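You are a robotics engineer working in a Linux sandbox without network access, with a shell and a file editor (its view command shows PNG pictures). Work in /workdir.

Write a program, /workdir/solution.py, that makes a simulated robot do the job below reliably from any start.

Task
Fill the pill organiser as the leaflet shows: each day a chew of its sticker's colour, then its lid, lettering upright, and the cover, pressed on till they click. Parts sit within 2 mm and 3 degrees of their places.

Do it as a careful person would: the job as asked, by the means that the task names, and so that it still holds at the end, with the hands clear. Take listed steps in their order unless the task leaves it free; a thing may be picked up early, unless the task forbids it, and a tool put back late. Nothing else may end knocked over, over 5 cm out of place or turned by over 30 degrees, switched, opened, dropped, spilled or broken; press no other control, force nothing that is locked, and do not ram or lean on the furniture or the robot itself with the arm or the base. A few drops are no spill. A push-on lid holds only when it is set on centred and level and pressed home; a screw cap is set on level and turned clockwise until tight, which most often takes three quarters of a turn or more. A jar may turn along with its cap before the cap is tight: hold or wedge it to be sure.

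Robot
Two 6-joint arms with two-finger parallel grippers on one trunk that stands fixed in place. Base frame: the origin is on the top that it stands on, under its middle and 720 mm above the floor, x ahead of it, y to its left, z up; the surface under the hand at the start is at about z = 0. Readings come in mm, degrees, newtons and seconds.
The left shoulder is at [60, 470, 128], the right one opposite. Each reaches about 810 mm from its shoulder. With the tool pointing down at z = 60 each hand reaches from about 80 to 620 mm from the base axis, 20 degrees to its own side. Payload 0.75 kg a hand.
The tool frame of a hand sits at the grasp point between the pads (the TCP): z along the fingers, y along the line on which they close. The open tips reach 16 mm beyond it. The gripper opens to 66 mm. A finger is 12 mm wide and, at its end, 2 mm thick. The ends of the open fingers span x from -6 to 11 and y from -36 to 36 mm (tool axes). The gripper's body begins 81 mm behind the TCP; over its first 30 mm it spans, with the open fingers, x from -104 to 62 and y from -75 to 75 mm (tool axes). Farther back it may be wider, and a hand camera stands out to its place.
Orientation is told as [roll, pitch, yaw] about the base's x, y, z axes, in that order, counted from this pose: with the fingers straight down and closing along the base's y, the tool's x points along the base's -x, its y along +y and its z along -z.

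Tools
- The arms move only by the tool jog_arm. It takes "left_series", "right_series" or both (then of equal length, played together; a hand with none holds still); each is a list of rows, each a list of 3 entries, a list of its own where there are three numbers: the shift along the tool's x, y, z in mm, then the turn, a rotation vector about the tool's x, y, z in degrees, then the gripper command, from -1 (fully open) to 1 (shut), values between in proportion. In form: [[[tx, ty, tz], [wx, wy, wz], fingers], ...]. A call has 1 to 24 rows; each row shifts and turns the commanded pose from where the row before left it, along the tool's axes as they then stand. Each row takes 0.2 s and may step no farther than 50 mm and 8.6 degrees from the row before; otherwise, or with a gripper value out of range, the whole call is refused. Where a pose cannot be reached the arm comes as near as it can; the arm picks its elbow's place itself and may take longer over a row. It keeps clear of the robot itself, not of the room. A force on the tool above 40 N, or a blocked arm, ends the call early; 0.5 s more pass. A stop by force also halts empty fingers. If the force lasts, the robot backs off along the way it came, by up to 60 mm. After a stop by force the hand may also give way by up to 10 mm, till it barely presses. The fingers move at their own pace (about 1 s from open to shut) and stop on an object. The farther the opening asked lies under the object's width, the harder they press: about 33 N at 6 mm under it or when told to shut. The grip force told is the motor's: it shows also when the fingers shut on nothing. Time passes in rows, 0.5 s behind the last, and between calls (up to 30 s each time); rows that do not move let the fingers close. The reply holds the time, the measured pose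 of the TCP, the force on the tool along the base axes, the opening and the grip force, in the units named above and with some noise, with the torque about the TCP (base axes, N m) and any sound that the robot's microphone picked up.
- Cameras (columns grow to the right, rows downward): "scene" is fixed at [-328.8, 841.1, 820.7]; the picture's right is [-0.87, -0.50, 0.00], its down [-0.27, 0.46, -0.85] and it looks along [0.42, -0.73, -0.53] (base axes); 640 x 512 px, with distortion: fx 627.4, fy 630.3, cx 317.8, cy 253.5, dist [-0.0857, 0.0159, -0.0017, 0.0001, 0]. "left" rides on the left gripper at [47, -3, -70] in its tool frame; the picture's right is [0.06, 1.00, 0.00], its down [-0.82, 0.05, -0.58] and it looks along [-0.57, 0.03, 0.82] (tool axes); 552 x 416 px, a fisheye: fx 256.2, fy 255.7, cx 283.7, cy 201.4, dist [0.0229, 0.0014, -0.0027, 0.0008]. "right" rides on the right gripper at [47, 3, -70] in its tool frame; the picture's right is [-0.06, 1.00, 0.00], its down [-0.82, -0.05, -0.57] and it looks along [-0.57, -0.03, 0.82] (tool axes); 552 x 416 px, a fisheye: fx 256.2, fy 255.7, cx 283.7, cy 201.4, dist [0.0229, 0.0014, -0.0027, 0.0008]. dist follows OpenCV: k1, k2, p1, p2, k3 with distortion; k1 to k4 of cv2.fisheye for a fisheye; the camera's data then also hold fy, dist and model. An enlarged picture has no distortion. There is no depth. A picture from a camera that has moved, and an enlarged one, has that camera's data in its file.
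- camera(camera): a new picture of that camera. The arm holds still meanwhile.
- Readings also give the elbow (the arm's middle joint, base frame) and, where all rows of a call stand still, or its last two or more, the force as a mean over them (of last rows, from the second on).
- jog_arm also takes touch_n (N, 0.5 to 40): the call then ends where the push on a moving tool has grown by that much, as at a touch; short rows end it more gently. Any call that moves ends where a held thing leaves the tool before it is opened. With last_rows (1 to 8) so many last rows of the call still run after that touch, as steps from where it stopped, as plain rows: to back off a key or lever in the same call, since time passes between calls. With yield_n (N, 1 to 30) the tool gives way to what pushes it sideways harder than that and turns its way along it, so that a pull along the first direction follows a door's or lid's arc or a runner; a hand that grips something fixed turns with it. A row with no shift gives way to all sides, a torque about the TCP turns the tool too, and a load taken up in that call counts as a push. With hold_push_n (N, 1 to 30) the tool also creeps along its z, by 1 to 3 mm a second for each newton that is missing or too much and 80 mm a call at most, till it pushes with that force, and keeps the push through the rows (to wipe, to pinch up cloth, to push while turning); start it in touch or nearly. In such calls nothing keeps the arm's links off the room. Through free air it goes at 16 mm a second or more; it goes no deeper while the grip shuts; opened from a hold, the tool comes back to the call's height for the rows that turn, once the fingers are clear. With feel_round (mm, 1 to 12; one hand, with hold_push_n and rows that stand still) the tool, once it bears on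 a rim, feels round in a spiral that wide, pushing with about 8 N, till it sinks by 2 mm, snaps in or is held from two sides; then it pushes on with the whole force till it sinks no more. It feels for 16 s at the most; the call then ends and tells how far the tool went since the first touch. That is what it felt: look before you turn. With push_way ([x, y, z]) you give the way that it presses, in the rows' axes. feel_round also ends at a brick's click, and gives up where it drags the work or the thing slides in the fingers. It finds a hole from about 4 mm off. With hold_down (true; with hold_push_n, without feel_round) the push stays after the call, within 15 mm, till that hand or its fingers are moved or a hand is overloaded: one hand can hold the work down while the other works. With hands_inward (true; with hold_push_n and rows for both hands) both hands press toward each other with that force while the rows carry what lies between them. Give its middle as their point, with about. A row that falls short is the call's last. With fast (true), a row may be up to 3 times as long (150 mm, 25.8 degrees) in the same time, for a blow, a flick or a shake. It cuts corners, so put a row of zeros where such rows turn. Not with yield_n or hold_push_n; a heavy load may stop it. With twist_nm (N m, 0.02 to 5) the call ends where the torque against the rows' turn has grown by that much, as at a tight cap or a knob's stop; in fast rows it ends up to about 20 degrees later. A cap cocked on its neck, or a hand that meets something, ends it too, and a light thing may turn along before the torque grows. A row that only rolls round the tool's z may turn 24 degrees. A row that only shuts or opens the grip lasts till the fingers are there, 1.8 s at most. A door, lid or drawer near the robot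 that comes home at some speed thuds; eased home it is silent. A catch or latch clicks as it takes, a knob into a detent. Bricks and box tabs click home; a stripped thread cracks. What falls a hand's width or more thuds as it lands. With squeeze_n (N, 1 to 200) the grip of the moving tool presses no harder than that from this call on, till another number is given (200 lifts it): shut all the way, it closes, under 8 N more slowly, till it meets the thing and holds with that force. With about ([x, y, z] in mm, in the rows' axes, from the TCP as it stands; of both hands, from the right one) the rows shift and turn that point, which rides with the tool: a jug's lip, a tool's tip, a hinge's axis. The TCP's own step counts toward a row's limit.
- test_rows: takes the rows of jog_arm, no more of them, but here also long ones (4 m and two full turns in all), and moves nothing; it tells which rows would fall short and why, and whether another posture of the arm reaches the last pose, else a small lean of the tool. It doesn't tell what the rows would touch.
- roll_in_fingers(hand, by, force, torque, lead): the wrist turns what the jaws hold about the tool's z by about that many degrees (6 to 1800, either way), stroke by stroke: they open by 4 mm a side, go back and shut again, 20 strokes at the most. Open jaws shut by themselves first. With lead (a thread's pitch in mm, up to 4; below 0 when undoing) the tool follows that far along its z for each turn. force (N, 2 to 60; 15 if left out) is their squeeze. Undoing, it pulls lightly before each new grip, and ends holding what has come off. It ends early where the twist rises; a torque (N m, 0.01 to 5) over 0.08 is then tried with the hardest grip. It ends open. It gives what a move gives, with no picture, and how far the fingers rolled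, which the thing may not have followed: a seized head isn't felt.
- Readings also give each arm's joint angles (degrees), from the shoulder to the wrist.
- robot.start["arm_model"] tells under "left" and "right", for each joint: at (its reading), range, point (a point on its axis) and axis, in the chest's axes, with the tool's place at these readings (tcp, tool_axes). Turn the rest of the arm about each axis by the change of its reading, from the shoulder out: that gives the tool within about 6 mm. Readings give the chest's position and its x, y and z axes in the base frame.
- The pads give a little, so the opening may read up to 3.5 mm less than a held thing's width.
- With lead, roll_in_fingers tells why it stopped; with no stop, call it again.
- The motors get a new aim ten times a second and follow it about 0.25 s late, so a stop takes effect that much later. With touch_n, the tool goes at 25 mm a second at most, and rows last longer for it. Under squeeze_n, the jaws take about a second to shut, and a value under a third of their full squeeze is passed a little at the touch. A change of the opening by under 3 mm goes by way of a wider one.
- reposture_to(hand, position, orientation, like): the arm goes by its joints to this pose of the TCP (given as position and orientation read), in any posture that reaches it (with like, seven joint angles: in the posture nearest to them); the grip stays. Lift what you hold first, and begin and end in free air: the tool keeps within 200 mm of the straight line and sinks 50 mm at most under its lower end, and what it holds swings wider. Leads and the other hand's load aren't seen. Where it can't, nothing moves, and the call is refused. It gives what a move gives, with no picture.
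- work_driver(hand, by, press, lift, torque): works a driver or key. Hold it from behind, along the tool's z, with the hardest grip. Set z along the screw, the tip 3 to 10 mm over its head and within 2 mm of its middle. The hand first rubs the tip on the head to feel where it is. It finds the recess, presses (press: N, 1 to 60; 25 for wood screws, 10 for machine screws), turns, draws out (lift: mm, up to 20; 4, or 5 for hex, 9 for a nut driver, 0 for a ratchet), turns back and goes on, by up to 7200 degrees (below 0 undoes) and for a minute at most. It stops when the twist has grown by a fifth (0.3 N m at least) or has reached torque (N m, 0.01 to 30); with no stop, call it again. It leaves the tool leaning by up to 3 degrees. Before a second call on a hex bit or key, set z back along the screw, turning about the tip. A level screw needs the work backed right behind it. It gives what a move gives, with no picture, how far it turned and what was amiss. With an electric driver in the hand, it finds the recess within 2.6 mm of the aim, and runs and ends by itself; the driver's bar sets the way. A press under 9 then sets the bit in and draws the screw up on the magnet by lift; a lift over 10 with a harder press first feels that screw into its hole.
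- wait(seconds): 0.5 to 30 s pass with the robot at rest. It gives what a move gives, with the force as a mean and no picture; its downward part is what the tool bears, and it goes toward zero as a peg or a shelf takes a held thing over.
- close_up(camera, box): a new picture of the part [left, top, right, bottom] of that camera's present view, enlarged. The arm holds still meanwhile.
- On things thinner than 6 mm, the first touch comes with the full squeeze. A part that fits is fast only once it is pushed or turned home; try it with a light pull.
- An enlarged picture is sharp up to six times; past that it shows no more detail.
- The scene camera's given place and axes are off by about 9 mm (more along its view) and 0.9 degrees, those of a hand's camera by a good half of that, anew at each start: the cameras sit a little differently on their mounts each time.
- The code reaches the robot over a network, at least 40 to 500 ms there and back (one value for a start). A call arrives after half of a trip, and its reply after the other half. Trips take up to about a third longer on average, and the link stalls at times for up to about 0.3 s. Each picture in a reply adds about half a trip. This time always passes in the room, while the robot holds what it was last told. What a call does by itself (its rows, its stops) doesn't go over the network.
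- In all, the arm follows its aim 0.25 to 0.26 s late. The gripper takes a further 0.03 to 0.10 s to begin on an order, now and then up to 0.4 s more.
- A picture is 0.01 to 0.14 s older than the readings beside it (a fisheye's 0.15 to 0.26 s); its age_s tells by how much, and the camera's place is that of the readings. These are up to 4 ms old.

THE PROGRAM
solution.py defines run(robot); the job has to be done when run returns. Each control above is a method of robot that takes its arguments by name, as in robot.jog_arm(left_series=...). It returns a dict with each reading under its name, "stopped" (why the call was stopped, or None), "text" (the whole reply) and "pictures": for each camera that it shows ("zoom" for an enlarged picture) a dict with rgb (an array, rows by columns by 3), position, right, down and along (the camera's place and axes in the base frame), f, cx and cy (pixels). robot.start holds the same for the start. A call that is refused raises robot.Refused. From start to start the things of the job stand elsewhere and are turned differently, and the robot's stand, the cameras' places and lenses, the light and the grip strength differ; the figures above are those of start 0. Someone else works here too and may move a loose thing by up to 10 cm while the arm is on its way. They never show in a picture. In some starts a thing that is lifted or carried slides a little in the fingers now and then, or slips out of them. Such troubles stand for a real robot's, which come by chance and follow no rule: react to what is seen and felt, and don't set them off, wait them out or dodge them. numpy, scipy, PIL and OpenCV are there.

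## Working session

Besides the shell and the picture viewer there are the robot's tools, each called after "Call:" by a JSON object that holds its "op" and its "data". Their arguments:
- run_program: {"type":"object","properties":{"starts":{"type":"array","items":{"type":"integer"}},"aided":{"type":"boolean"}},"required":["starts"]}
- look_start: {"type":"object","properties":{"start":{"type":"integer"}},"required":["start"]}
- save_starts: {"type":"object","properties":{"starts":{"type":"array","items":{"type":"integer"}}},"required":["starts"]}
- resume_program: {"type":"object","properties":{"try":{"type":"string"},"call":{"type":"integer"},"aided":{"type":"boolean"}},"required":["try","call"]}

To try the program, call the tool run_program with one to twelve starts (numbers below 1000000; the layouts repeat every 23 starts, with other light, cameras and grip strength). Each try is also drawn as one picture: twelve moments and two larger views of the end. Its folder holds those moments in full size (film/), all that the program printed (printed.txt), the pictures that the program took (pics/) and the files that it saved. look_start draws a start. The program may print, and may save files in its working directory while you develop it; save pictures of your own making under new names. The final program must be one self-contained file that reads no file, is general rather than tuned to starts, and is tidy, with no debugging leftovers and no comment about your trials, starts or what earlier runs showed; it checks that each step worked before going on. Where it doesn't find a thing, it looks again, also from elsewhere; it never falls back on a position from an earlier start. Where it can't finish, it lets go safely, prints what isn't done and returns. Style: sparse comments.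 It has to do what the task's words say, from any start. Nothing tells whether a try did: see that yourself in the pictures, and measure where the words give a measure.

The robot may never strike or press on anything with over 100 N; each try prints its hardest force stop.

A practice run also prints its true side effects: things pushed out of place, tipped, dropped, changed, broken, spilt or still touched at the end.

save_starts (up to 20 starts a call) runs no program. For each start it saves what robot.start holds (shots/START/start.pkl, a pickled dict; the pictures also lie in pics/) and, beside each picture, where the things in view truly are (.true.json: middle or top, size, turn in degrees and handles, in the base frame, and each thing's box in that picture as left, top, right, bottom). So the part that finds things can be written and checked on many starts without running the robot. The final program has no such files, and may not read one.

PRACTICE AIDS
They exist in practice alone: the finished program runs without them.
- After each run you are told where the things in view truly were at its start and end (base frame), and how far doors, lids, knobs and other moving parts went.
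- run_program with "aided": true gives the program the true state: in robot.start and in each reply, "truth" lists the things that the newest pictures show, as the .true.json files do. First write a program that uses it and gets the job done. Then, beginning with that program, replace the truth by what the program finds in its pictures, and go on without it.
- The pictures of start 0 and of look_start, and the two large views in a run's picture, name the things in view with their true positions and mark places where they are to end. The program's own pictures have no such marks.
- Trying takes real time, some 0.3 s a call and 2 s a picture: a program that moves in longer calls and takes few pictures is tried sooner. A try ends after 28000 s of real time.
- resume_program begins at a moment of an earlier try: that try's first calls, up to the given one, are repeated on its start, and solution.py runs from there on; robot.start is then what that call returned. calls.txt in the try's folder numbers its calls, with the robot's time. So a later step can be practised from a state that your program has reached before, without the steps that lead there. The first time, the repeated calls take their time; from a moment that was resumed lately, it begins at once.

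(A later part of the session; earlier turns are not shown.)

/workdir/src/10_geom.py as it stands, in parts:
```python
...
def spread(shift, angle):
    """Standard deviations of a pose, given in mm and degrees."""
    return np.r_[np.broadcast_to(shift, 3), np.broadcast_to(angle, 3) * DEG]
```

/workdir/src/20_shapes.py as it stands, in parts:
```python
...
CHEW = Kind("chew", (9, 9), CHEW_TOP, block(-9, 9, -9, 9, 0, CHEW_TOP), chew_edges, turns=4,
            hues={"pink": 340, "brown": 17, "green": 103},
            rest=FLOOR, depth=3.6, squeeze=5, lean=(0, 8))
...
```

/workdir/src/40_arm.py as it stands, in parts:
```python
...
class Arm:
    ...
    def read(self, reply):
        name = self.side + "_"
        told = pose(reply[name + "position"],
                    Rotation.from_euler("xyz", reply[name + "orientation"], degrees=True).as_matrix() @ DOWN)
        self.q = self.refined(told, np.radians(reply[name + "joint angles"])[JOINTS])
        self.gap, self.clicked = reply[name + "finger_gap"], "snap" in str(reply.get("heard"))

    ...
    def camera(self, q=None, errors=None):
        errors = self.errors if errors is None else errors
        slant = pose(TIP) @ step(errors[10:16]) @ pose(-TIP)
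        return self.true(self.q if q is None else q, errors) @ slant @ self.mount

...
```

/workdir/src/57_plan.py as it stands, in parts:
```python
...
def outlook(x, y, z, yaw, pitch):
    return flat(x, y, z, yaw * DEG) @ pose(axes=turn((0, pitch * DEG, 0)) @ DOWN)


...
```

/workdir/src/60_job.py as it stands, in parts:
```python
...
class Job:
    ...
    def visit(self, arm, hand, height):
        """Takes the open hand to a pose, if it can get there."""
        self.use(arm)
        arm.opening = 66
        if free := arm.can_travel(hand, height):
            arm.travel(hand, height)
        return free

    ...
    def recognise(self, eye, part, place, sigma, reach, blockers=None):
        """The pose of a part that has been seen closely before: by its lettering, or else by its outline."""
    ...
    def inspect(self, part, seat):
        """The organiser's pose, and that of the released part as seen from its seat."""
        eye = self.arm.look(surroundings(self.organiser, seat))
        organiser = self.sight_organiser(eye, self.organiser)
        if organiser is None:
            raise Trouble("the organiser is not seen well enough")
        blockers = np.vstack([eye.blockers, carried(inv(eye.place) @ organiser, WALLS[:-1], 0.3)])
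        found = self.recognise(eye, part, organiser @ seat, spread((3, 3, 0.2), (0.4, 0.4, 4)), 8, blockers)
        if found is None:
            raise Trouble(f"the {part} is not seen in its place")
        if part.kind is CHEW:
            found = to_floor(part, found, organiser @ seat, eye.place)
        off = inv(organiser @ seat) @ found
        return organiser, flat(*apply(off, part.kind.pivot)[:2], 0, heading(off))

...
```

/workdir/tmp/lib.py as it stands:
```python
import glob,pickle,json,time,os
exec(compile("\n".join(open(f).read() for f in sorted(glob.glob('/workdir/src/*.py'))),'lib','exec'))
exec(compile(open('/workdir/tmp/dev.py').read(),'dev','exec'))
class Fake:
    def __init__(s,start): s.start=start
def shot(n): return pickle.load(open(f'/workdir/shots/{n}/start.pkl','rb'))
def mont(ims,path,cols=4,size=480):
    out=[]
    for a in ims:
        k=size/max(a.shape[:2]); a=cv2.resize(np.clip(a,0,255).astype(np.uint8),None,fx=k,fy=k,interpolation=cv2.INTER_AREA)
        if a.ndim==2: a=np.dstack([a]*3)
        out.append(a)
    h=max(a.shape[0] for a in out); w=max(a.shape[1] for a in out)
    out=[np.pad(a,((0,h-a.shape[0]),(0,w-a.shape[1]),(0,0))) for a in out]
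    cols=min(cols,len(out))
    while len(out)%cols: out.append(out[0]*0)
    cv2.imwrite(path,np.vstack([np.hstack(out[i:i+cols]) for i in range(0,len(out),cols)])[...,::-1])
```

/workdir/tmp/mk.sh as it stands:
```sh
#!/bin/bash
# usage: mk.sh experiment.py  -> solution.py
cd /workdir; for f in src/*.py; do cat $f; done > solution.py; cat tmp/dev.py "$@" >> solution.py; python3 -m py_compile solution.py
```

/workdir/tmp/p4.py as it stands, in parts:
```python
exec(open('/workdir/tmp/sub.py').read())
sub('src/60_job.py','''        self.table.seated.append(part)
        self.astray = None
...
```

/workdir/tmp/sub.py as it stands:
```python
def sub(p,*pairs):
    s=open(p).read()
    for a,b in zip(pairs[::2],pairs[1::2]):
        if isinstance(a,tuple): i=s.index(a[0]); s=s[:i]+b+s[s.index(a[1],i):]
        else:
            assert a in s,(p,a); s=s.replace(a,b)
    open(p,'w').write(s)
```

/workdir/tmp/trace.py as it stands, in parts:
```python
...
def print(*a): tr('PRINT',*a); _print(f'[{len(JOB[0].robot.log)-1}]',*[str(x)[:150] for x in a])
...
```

```bash
cd /workdir && cat src/55_table.py src/57_plan.py
```

```text
# ---------------------------------------------------------------- the table

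class Table:
    """The loose and the seated parts, and the room that pictures have shown to be empty."""

    def __init__(self, reckoning):
        self.reckoning, self.parts, self.seated, self.views = reckoning, [], [], []
        self.colours = []

    def solids(self, without=None, organiser=ORGANISER):
        return np.vstack([carried(self.reckoning.organiser, organiser)]
                         + [carried(part.place, part.kind.solid) for part in self.parts + self.seated if part is not without])

    def twins(self, part):
        """The known parts and stickers whose colour could be taken for this part's."""
        known = [(other.kind.hues.get(other.name, np.nan), carried(other.place, other.kind.solid, 3))
                 for other in self.parts + self.seated]
        known += [(CHEW.hues[name], carried(self.reckoning.organiser @ pose(sticker(day)), block(-7, 7, -7, 7, -1, 1)))
                  for day, name in enumerate(self.colours)]
        return np.vstack([WALLS[:0]] + [solid for hue, solid in known if abs(wrap(hue - part.kind.hues[part.name], 360)) < 28])

    def note(self, eye):
        ground = ground_chroma(eye)
        self.views.append((eye, ground))
        for part in [part for part in self.parts if part.kind is not COVER]:
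            rgb, seen = eye.colours(apply(part.place, patch((-12, 12), (-12, 12), 10)))
            if seen.all() and bare(rgb, ground).mean() > 0.9 and sharpness(eye, part.place) > 0.3 * part.weight:
                self.parts.remove(part)
        built = carried(self.reckoning.organiser, np.vstack([ORGANISER[:1], block(-16, 40, -132, 132, 0, 48)]))
        for spot in spot_parts(eye):
            if not hidden(apply(spot.place, [spot.kind.pivot]), eye.place[:3, 3], built)[0]:
                self.merge(spot)

    def merge(self, spot):
        for part in self.parts:
            if np.linalg.norm((part.place - spot.place)[:2, 3]) < (200 if spot.kind is part.kind is COVER else 19):
                if spot.weight > 0.7 * part.weight:
                    part.kind, part.name, part.weight = spot.kind, spot.name, spot.weight
                    part.place = min(spot.kind.alike(spot.place), key=lambda place: apart(place, part.place)[1])
                return
        self.parts.append(spot)

    def forget(self, part):
        self.parts = [other for other in self.parts if other is not part]

    def candidates(self, kind, name):
        found = [part for part in self.parts if part.kind is kind and part.name == name]
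        best = max([part.weight for part in found], default=0)
        return [part for part in found if part.weight >= min(0.3, best)]

    def risk(self, points, without, organiser=ORGANISER):
        """For each set of points, how near it comes to things and how much of it is in unseen room."""
        gaps = clearance(points, self.solids(without, organiser)).min(1)
        empty = np.zeros(points.shape[:2], bool)
        for eye, ground in self.views:
            rgb, seen = eye.colours(points)
            empty |= seen & bare(rgb, ground)
        return (6 - gaps).clip(0) ** 2 / 5 + 50 * (gaps < -1) + 15 * (1 - empty.mean(1))

    def free_spots(self, part):
        """Clear places that both arms reach, the roomiest first."""
        spots = plan_grid((220, 0), (140, 160), 20, 0).reshape(-1, 3)
        cost = sum(self.risk(spots[:, None] + patch((-size, size), (-size, size), 6, 7), part)
                   for size in part.kind.half.max() + np.array([12, 24, 40]))
        cost += np.linalg.norm(spots - (180, -20, 0), axis=1) / 80
        return spots[np.argsort(cost)[:6]]


# ---------------------------------------------------------------- planning

TILTS, STEEPEST = (0, 8, -8, 15, -15, 22, -22, 30, -30, 37, -37), (-47, 39)
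# Tilt, sideways lean and play between the fingers, for taking a fallen part.
TO_TURN = [(tilt, 0, 11) for tilt in STEEPEST]
IN_THE_OPEN = TO_TURN + [(tilt, 0, play) for tilt in (0, 15, -15, 30, -30) for play in (11, 5)]
IN_A_CELL = [(tilt, lean, 3.2) for tilt in (0, 12, -12) for lean in (0, 4, -4, 8, -8, 12, -12)]


class Hold:
    """An arm, and its hand's pose in a part's frame."""

    def __init__(self, arm, tips, width, play):
        self.arm, self.width, self.opening = arm, width, min(66, width + play)
        self.grasp = tips @ pose(axes=DOWN) @ pose(-TIP)
        self.points = apply(self.grasp, hand_points(self.opening))
        self.tilt, self.across = np.degrees(np.arcsin(-tips[2, 0].clip(-1, 1))), abs(tips[1, 1]) < 0.5


def plain_hold(arm, kind, yaw, tilt):
    """A hold for a standing part. On a lid the fingers stay above the plug, and a steep hold is off its middle."""
    across, shift, depth = yaw % 180 == 90, 0, kind.depth
    if kind is LID and abs(tilt) >= 30:
        shift = np.sign(tilt) * (abs(tilt) - 29)
    elif kind is LID and not across:
        depth -= 5 * abs(np.sin(tilt * DEG))
    tips = flat(0, 0, kind.top - depth, yaw * DEG) @ pose((shift, 0, 0), turn((0, tilt * DEG, 0)))
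    return Hold(arm, tips, kind.size[0 if across else 1], 13)


def odd_holds(arm, kind, place, styles):
    """Holds for a part that lies anyhow, about each of its axes that is roughly level."""
    up = place[2, :3]
    for k, sign in itertools.product(range(3 if kind is CHEW else 2), (1, -1)):
        y = sign * np.eye(3)[k]
        if abs(y @ up) < 0.6:
            x = unit(np.cross(y, up))
            for tilt, lean, play in styles:
                axes = np.c_[x, y, np.cross(x, y)] @ turn((0, tilt * DEG, 0)) @ turn((lean * DEG, 0, 0))
                surface = np.min(kind.size / 2 / (np.abs(axes[:, 2]) + 1e-9))
                for back in {max(0, min(1.5, surface - 4)), max(0, surface - 3.6)}:
                    yield Hold(arm, pose(kind.middle + back * axes[:, 2], axes), kind.size[k], play)


def laid(kind, grip):
    """How a hand with this grip can lay a part on the table, and how many quarter turns that is from upright."""
    for face in np.vstack([np.eye(3)[::-1], -np.eye(3)]):
        x, y, z = grip[:3, :3] @ face
        tilt = np.degrees(np.arctan2(x, -z))
        if abs(y) < 0.5 and STEEPEST[0] - 10 < tilt < STEEPEST[1] + 10:
            place = pose(axes=turn((0, np.clip(tilt, *STEEPEST) * DEG, 0)) @ DOWN) @ grip
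            points = apply(place, vertices(kind.solid))
            return pose(-np.r_[points.mean(0)[:2], points[:, 2].min()]) @ place, 1 - face[2]


def outlook(x, y, z, yaw, pitch):
    return flat(x, y, z, yaw * DEG) @ pose(axes=turn((0, pitch * DEG, 0)) @ DOWN)


def strain(arm, hand):
    """How awkward a pose is for the arm."""
    q, above = arm.posture(hand), arm.posture(raised(hand, 15), 6 * DEG)
    if q is None or above is None:
        return np.inf
    elbow, roll, body = q[2] / DEG, abs(q[5]) / DEG, apply(hand, (0, 0, -70))[:2]
    cramp = max(0, 182 - np.linalg.norm(body - arm.shoulder[:2])) / 3 + max(0, 100 - np.linalg.norm(body)) / 10
    return max(0, 52 - elbow) ** 2 / 45 + max(0, elbow - 145) ** 2 / 30 + max(0, roll - 150) / 10 + cramp


class Planner:
    def __init__(self, arms, table):
        self.arms, self.table, self.shunned = arms, table, []
        self.holds = {kind: [plain_hold(arm, kind, yaw, tilt) for arm in arms for yaw in yaws for tilt in TILTS]
                      for kind, yaws in ((CHEW, [0]), (LID, [0, 90, 180, 270]), (COVER, [0]))}

    def shun(self, arm, hand, cost):
        self.shunned.append((arm, inv(hand), cost))

    def cost(self, hold, place):
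        hand = place @ hold.grasp
        return strain(hold.arm, hand) + sum(cost for arm, back, cost in self.shunned if arm is hold.arm
                                            and np.abs(unstep(back @ hand) / spread(6, 4)).max() < 1)

    def takes(self, part):
        """For each hold, its cost and the best of the part's like poses."""
        found = [(hold, place, cost) for hold in self.holds[part.kind] for place in part.kind.alike(part.place)
                 if (cost := self.cost(hold, place)) < np.inf]
        risks = self.table.risk(np.array([apply(place, hold.points) for hold, place, _ in found]), part) if found else []
        ways = [(hold, (cost + risk + abs(hold.tilt) / 25, place)) for (hold, place, cost), risk in zip(found, risks)]
        return dict(sorted(ways, key=lambda way: -way[1][0]))

    def gives(self, kind, seat):
        """The same for the seat. A camera that stands out beyond the organiser's end sees little of it."""
        middle, ways = self.table.reckoning.organiser[:2, 3], []
        for hold in self.holds[kind]:
            if kind.lean[0] <= round(hold.tilt) <= kind.lean[1] and not hold.across:
                for place in kind.alike(seat)[::max(1, kind.turns // 2)]:
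                    blind = np.linalg.norm(apply(place @ hold.grasp, (47, 0, -70))[:2] - middle) > 135
                    if (cost := self.cost(hold, place)) < np.inf:
                        ways.append((hold, (cost + 1.5 * blind + abs(hold.tilt) / 25, place)))
        return dict(sorted(ways, key=lambda way: -way[1][0]))

    def plan(self, parts, seat):
        """The part, its hold, and its poses where it lies and where it goes: its seat or a resting place."""
        gives, takes = self.gives(parts[0].kind, seat), {part: self.takes(part) for part in parts}
        direct = [(cost + gives[hold][0] - part.place[1, 3] / 300, part, hold, place, gives[hold][1])
                  for part in parts for hold, (cost, place) in takes[part].items() if hold in gives]
        best = min(direct, key=lambda way: way[0], default=(np.inf,))
        easiest = min([(cost, k) for k, part in enumerate(parts) for cost, _ in takes[part].values()], default=None)
        if easiest is not None and gives and best[0] > easiest[0] + min(cost for cost, _ in gives.values()) + 3.5:
            part = parts[easiest[1]]
            best = min(best, self.relay(part, takes[part], gives), key=lambda way: way[0])
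        if best[0] == np.inf:
            raise Impasse(f"the {parts[0]} is out of reach")
        return best[1:]

    def rests(self, part):
        for rank, spot in enumerate(self.table.free_spots(part)):
            for yaw in np.arange(0, 360, 45) * DEG:
                yield rank / 5, flat(*spot, yaw)

    def relay(self, part, takes, gives):
        """A place to put the part down, from which it can be taken to its seat."""
        takes, gives = (sorted(ways.items(), key=lambda way: way[1][0])[:4] for ways in (takes, gives))
        best = (np.inf,)
        for extra, rest in self.rests(part):
            there, onward = ([cost + self.cost(hold, rest) for hold, (cost, _) in ways] for ways in (takes, gives))
            hold, (_, place) = takes[np.argmin(there)]
            if (cost := 3 + extra + min(there) + min(onward)) < best[0]:
                best = cost, part, hold, place, rest
        return best

    def odd_takes(self, part, place, styles):
        """The holds for a fallen part, each with its cost. Those that can turn it upright come cheaper."""
        holds = [hold for arm in self.arms for hold in odd_holds(arm, part.kind, place, styles)]
        risks = self.table.risk(np.array([apply(place, hold.points) for hold in holds]), part,
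                                WALLS if styles is IN_A_CELL else ORGANISER)
        ways = []
        for hold, risk in zip(holds, risks):
            if risk < 50 and (cost := self.cost(hold, place)) < np.inf:
                lie, turns = laid(part.kind, inv(hold.grasp))
                tips = hold.grasp @ pose(TIP)
                cost += np.linalg.norm(tips[:3, 3] - part.kind.middle) / 4 + 4 * (1 - (lie @ tips)[2, 2] ** 2)
                ways.append((cost + risk + 9 * turns, hold))
        return sorted(ways, key=lambda way: way[0])

    def righting(self, part):
        x, y, z = apply(inv(self.table.reckoning.organiser) @ part.place, part.kind.middle)
        sunk = abs(x - CELL_X) < 20 and abs(y) < 124 and z < RIM
        ways = self.odd_takes(part, part.place, IN_A_CELL if sunk and part.kind is CHEW else IN_THE_OPEN)
        if not ways:
            raise Impasse(f"the {part} has fallen where the fingers cannot take it")
        return ways[0][1]

    def landings(self, part, arm, grip):
        """Poses in which to leave a held part, the best first. One that is not upright must let it be turned further."""
        lie, turns = laid(part.kind, grip)
        rests = [(extra + min(200, strain(arm, rest @ lie @ inv(grip))), rest @ lie) for extra, rest in self.rests(part)]
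        risks = self.table.risk(np.array([apply(rest @ inv(grip), hand_points(arm.gap + 11)) for _, rest in rests]), part)
        rests = sorted(((cost + risk, rest) for (cost, rest), risk in zip(rests, risks)), key=lambda way: way[0])[:20]
        if turns:
            rests = [(cost + min([99] + [way[0] for way in self.odd_takes(part, rest, TO_TURN)]), rest) for cost, rest in rests]
        return [rest for _, rest in sorted(rests, key=lambda way: way[0])]

    def viewpoints(self, at):
        """An arm, and poses from which its camera looks down on a point from three sides."""
        offers = []
        for arm in self.arms:
            chosen = []
            for side in (20, 140, 260):
                slant = pose(at, turn((0, 0, side * DEG)) @ turn((0, 22 * DEG, 0)))
                hands = [slant @ outlook(0, 0, 0, roll, 15) @ pose(-TIP - (0, 0, 80)) for roll in range(0, 360, 30)]
                costs = self.table.risk(np.array([apply(hand, hand_points(66)) for hand in hands]), None)
                costs += [strain(arm, hand) + 10 * (1 + hand[2, 2]) for hand in hands]
                chosen.append((min(costs.min(), 50), hands[costs.argmin()]))
            offers.append((sum(cost for cost, _ in chosen), arm, [hand for cost, hand in chosen if cost < 50]))
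        return min(offers, key=lambda offer: offer[0])[1:]
```

```bash
cd /workdir && ls start0/pics; ls runs | head -30; ls runs/001*/pics | head -30; ls shots | head -30; cat shots/0/pics/000_scene.true.json 2>/dev/null | head -c 1500
```

```text
000_left.json
000_left.png
000_right.json
000_right.png
000_scene.json
000_scene.png
016_start0
016_start1
016_start12
020_start1
021_start0
021_start12
022_start0
022_start12
023_start23
023_start24
023_start25
023_start26
023_start27
023_start35
024_start24
024_start25
024_start27
024_start28
024_start29
024_start35
025_start24
026_start24
027_start24
028_start29
028_start30
028_start31
028_start32
028_start33
028_start34
028_start35
0
1
10
11
12
13
14
15
16
17
18
19
2
20
21
22
23
24
25
3
4
46
47
5
6
7
8
9
{"time_s": 0.0, "things": [{"name": "calcium chew", "centre": [345.0, 181.0, 7.0], "size": [18.0, 18.0, 14.0], "yaw": -69.0, "tilt": 0, "foot_top_z": [0.0, 14.0], "box": [165, 359, 177, 371]}, {"name": "iron chew", "centre": [140.0, 135.0, 7.0], "size": [18.0, 18.0, 14.0], "yaw": -126.0, "tilt": 0, "foot_top_z": [0.0, 14.0], "box": [269, 383, 281, 396]}, {"name": "calcium chew", "centre": [183.0, -38.0, 7.0], "size": [18.0, 18.0, 14.0], "yaw": -140.0, "tilt": 0, "foot_top_z": [0.0, 14.0], "box": [298, 325, 309, 335]}, {"name": "zinc chew", "centre": [352.0, 103.0, 7.0], "size": [18.0, 18.0, 14.0], "yaw": -167.0, "tilt": 0, "foot_top_z": [0.0, 14.0]}, {"name": "iron chew", "centre": [348.0, 287.0, 7.0], "size": [18.0, 18.0, 14.0], "yaw": -123.0, "tilt": 0, "foot_top_z": [0.0, 14.0], "box": [125, 392, 137, 406]}, {"name": "calcium chew", "centre": [226.0, 66.0, 7.0], "size": [18.0, 18.0, 14.0], "yaw": 55.0, "tilt": 0, "foot_top_z": [0.0, 14.0], "box": [252, 346, 263, 358]}, {"name": "zinc chew", "centre": [80.0, -60.0, 7.0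], "size": [18.0, 18.0, 14.0], "yaw": -177.0, "tilt": 0, "foot_top_z": [0.0, 14.0], "box": [348, 335, 359, 347]}, {"name": "monday lid", "centre": [256.0, -294.0, 8.0], "size": [34.0, 48.0, 15.0], "yaw": 91.0, "tilt": 0, "foot_top_z": [0.0, 15.0], "box": [320, 253, 344, 270]}, {"name": "tuesday lid", "centre": [434.0, -341.0, 8.0], "size": [34.0, 48.0, 15.0], "yaw": -75.0, "tilt": 0, "foot_top_z": [0.0, 15.0], "box": [269, 227, 290, 240]}, {"name": "wednesday ls: cannot access 'runs/001*/pics': No such file or directory
```

View /workdir/start0/pics/000_scene.png

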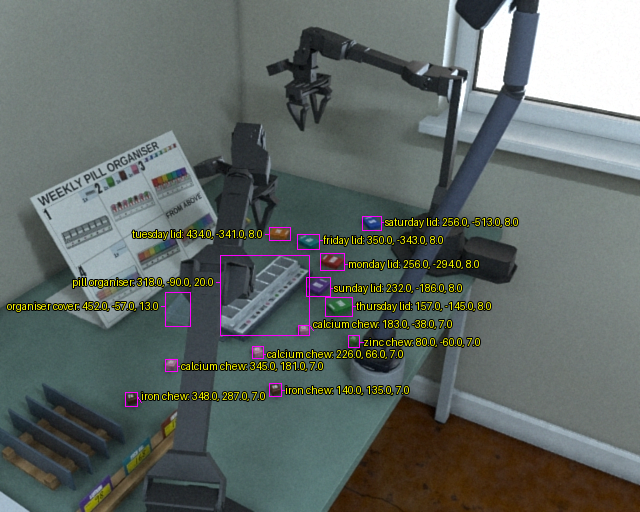

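```bash
cd /workdir && ls tmp | tail -n +88; ls runs/032_start38 | grep -v '^o0' ; ls runs/032_start38/pics | head -5; ls runs/032_start38/pics | wc -l; df -h /workdir | tail -1; cat > tmp/leaf.py <<'EOF'
def run(robot):
    job=Job(robot); arm=job.arms[0]
    for k,(x,y,z,yaw,p) in enumerate([(430,-90,260,0,-35),(400,-90,230,180,25),(430,-90,260,180,15)]):
        h=outlook(x,y,z,yaw,p)
        if job.visit(arm,h,130):
            r=robot.camera(camera='right'); cv2.imwrite(f'leaf{k}.png',r['pictures']['right']['rgb'][...,::-1])
            for j,box in enumerate([(130,0,290,130),(270,0,430,130),(130,100,290,230),(270,100,430,230)]):
                r=robot.close_up(camera='right',box=list(box)); cv2.imwrite(f'leaf{k}_{j}.png',r['pictures']['zoom']['rgb'][...,::-1])
    r=robot.camera(camera='scene'); cv2.imwrite('leafs.png',r['pictures']['scene']['rgb'][...,::-1])
EOF
ls *.png tmp/*.png 2>/dev/null
```

```text
t30.py
t31.py
t32.py
t33.py
t4.py
t40.py
t41.py
t42.py
t43.py
t44.py
t45.py
t46.py
t47.py
t48.py
t49.py
t5.py
t50.py
t6.py
t7.py
t8.py
t9.py
trace.py
trk.py
wide_028_start35.pkl
zf.py
calls.txt
film
film.png
log.pkl
pics
printed.txt
solution.py
trace.txt
000_left.json
000_left.png
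000_right.json
000_right.png
000_scene.json
312
/dev/vda        252G  6.9G   75G   9% /
tmp/a.png
tmp/b.png
tmp/m_005_start14.png
tmp/m_006_start1.png
tmp/scene0.png
tmp/scene1.png
```

```bash
cd /workdir && tmp/mk.sh tmp/leaf.py
```

```text
(no output)
```

Call:
{"op": "run_program", "data": {"starts": [0], "aided": true}}

```text
start 0: the program ran to its end; ended at 20 s after 24 calls; force stops 0; side effects: none; picture: runs/033_start0/film.png
truly, at the start (base frame, mm): calcium chew middle [345.0, 181.0, 7.0], turned -69.0 degrees; iron chew middle [140.0, 135.0, 7.0], turned -126.0 degrees; calcium chew middle [183.0, -38.0, 7.0], turned -140.0 degrees; zinc chew middle [352.0, 103.0, 7.0], turned -167.0 degrees; iron chew middle [348.0, 287.0, 7.0], turned -123.0 degrees; calcium chew middle [226.0, 66.0, 7.0], turned 55.0 degrees; zinc chew middle [80.0, -60.0, 7.0], turned -177.0 degrees; monday lid middle [256.0, -294.0, 8.0], turned 91.0 degrees; tuesday lid middle [434.0, -341.0, 8.0], turned -75.0 degrees; wednesday lid middle [562.0, -345.0, 8.0], turned 71.0 degrees; thursday lid middle [157.0, -145.0, 8.0], turned 151.0 degrees; friday lid middle [350.0, -343.0, 8.0], turned 74.0 degrees; saturday lid middle [256.0, -513.0, 8.0], turned 51.0 degrees; sunday lid middle [232.0, -186.0, 8.0], turned -5.0 degrees; organiser cover middle [452.0, -57.0, 13.0], turned -78.0 degrees; pill organiser middle [318.0, -90.0, 20.0], turned -90.0 degrees
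truly, at the end (base frame, mm): calcium chew middle [345.0, 181.0, 7.0], turned -69.0 degrees; iron chew middle [140.0, 135.0, 7.0], turned -126.0 degrees; calcium chew middle [183.0, -38.0, 7.0], turned -140.0 degrees; zinc chew middle [352.0, 103.0, 7.0], turned -167.0 degrees; iron chew middle [348.0, 287.0, 7.0], turned -123.0 degrees; calcium chew middle [226.0, 66.0, 7.0], turned 55.0 degrees; zinc chew middle [80.0, -60.0, 7.0], turned -177.0 degrees; monday lid middle [256.0, -294.0, 8.0], turned 91.0 degrees; tuesday lid middle [434.0, -341.0, 8.0], turned -75.0 degrees; wednesday lid middle [562.0, -345.0, 8.0], turned 71.0 degrees; thursday lid middle [157.0, -145.0, 8.0], turned 151.0 degrees; friday lid middle [350.0, -343.0, 8.0], turned 74.0 degrees; saturday lid middle [256.0, -513.0, 8.0], turned 51.0 degrees; sunday lid middle [232.0, -186.0, 8.0], turned -5.0 degrees; organiser cover middle [452.0, -57.0, 13.0], turned -78.0 degrees; price ticket middle [230.0, 392.0, 29.0], turned -90.0 degrees
```

```bash
cd /workdir && ls runs/033_start0 && python3 -c "
import glob,cv2,numpy as np
exec(open('tmp/lib.py').read())
fs=sorted(glob.glob('runs/033_start0/leaf*.png')); print(fs)
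mont([cv2.imread(f)[...,::-1] for f in fs],'tmp/a.png',5,380)"
```

```text
calls.txt
film
film.png
leaf0.png
leaf0_0.png
leaf0_1.png
leaf0_2.png
leaf0_3.png
leaf1.png
leaf1_0.png
leaf1_1.png
leaf1_2.png
leaf1_3.png
leaf2.png
leaf2_0.png
leaf2_1.png
leaf2_2.png
leaf2_3.png
leafs.png
pics
printed.txt
solution.py
['runs/033_start0/leaf0.png', 'runs/033_start0/leaf0_0.png', 'runs/033_start0/leaf0_1.png', 'runs/033_start0/leaf0_2.png', 'runs/033_start0/leaf0_3.png', 'runs/033_start0/leaf1.png', 'runs/033_start0/leaf1_0.png', 'runs/033_start0/leaf1_1.png', 'runs/033_start0/leaf1_2.png', 'runs/033_start0/leaf1_3.png', 'runs/033_start0/leaf2.png', 'runs/033_start0/leaf2_0.png', 'runs/033_start0/leaf2_1.png', 'runs/033_start0/leaf2_2.png', 'runs/033_start0/leaf2_3.png', 'runs/033_start0/leafs.png']
```

View /workdir/tmp/a.png

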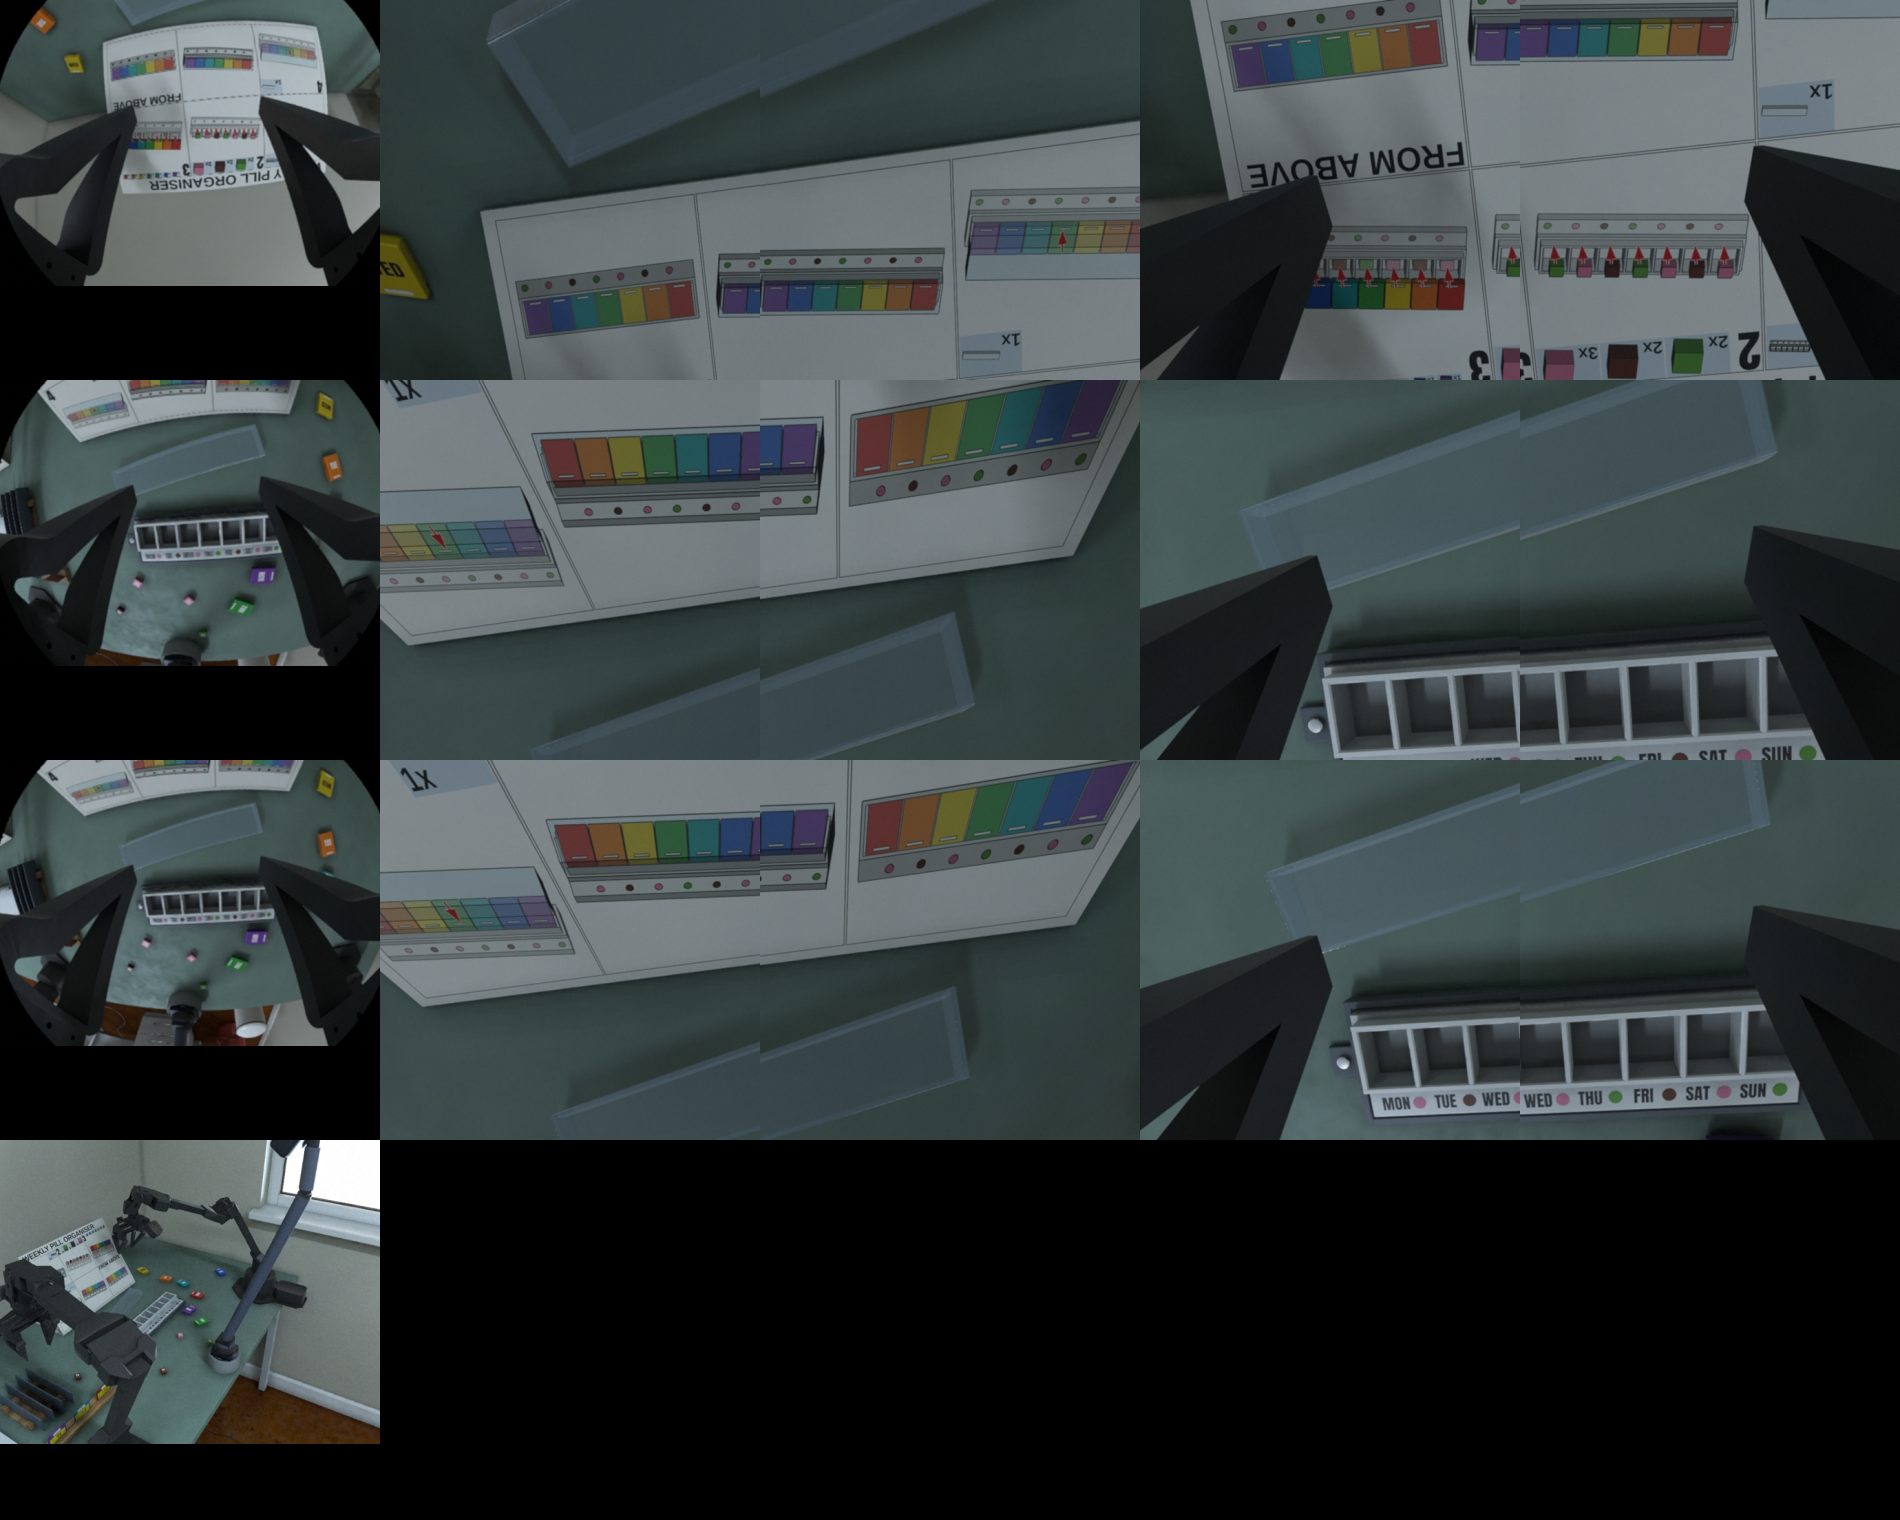

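```bash
cd /workdir && python3 - <<'EOF'
exec(open('tmp/sub.py').read())
sub('src/60_job.py', """        found = self.recognise(eye, part, organiser @ seat, spread((3, 3, 0.2), (0.4, 0.4, 4)), 8, blockers)
""", """        reach = 8 if part.kind is CHEW else 2.5
        found = self.recognise(eye, part, organiser @ seat, spread((3, 3, 0.2), (0.4, 0.4, 4)), reach, blockers)
""")
EOF
tmp/mk.sh tmp/trace.py; grep -h "SEEN .* lid" runs/032_*/trace.txt | awk '{print $6,$7,$8,$9,$10,$11,$12}' | tr -d '[]' | awk '{d=sqrt($1*$1+$2*$2); print d}' | sort -n | tail -8; grep -h -E "EVENT|MOVED|REFUSED|TOUR" runs/032_*/trace.txt | cut -d']' -f2- | cut -c1-90 | sort | uniq -c | sort -rn | head -30
```

```text
0.728011
0.824621
0.824621
0.848528
1
2.40208
3.7054
3.91152
     63    EVENT snap stopped in row 3 (right hand): it sank and bears again, or is held from two 
      8  TOUR 1
      1    REFUSED right 2.07 times; it has an f, cx and cy of its own
      1    MOVED Thursday lid True [ 190.9 -370.4   36.9]
      1    EVENT snap None
```

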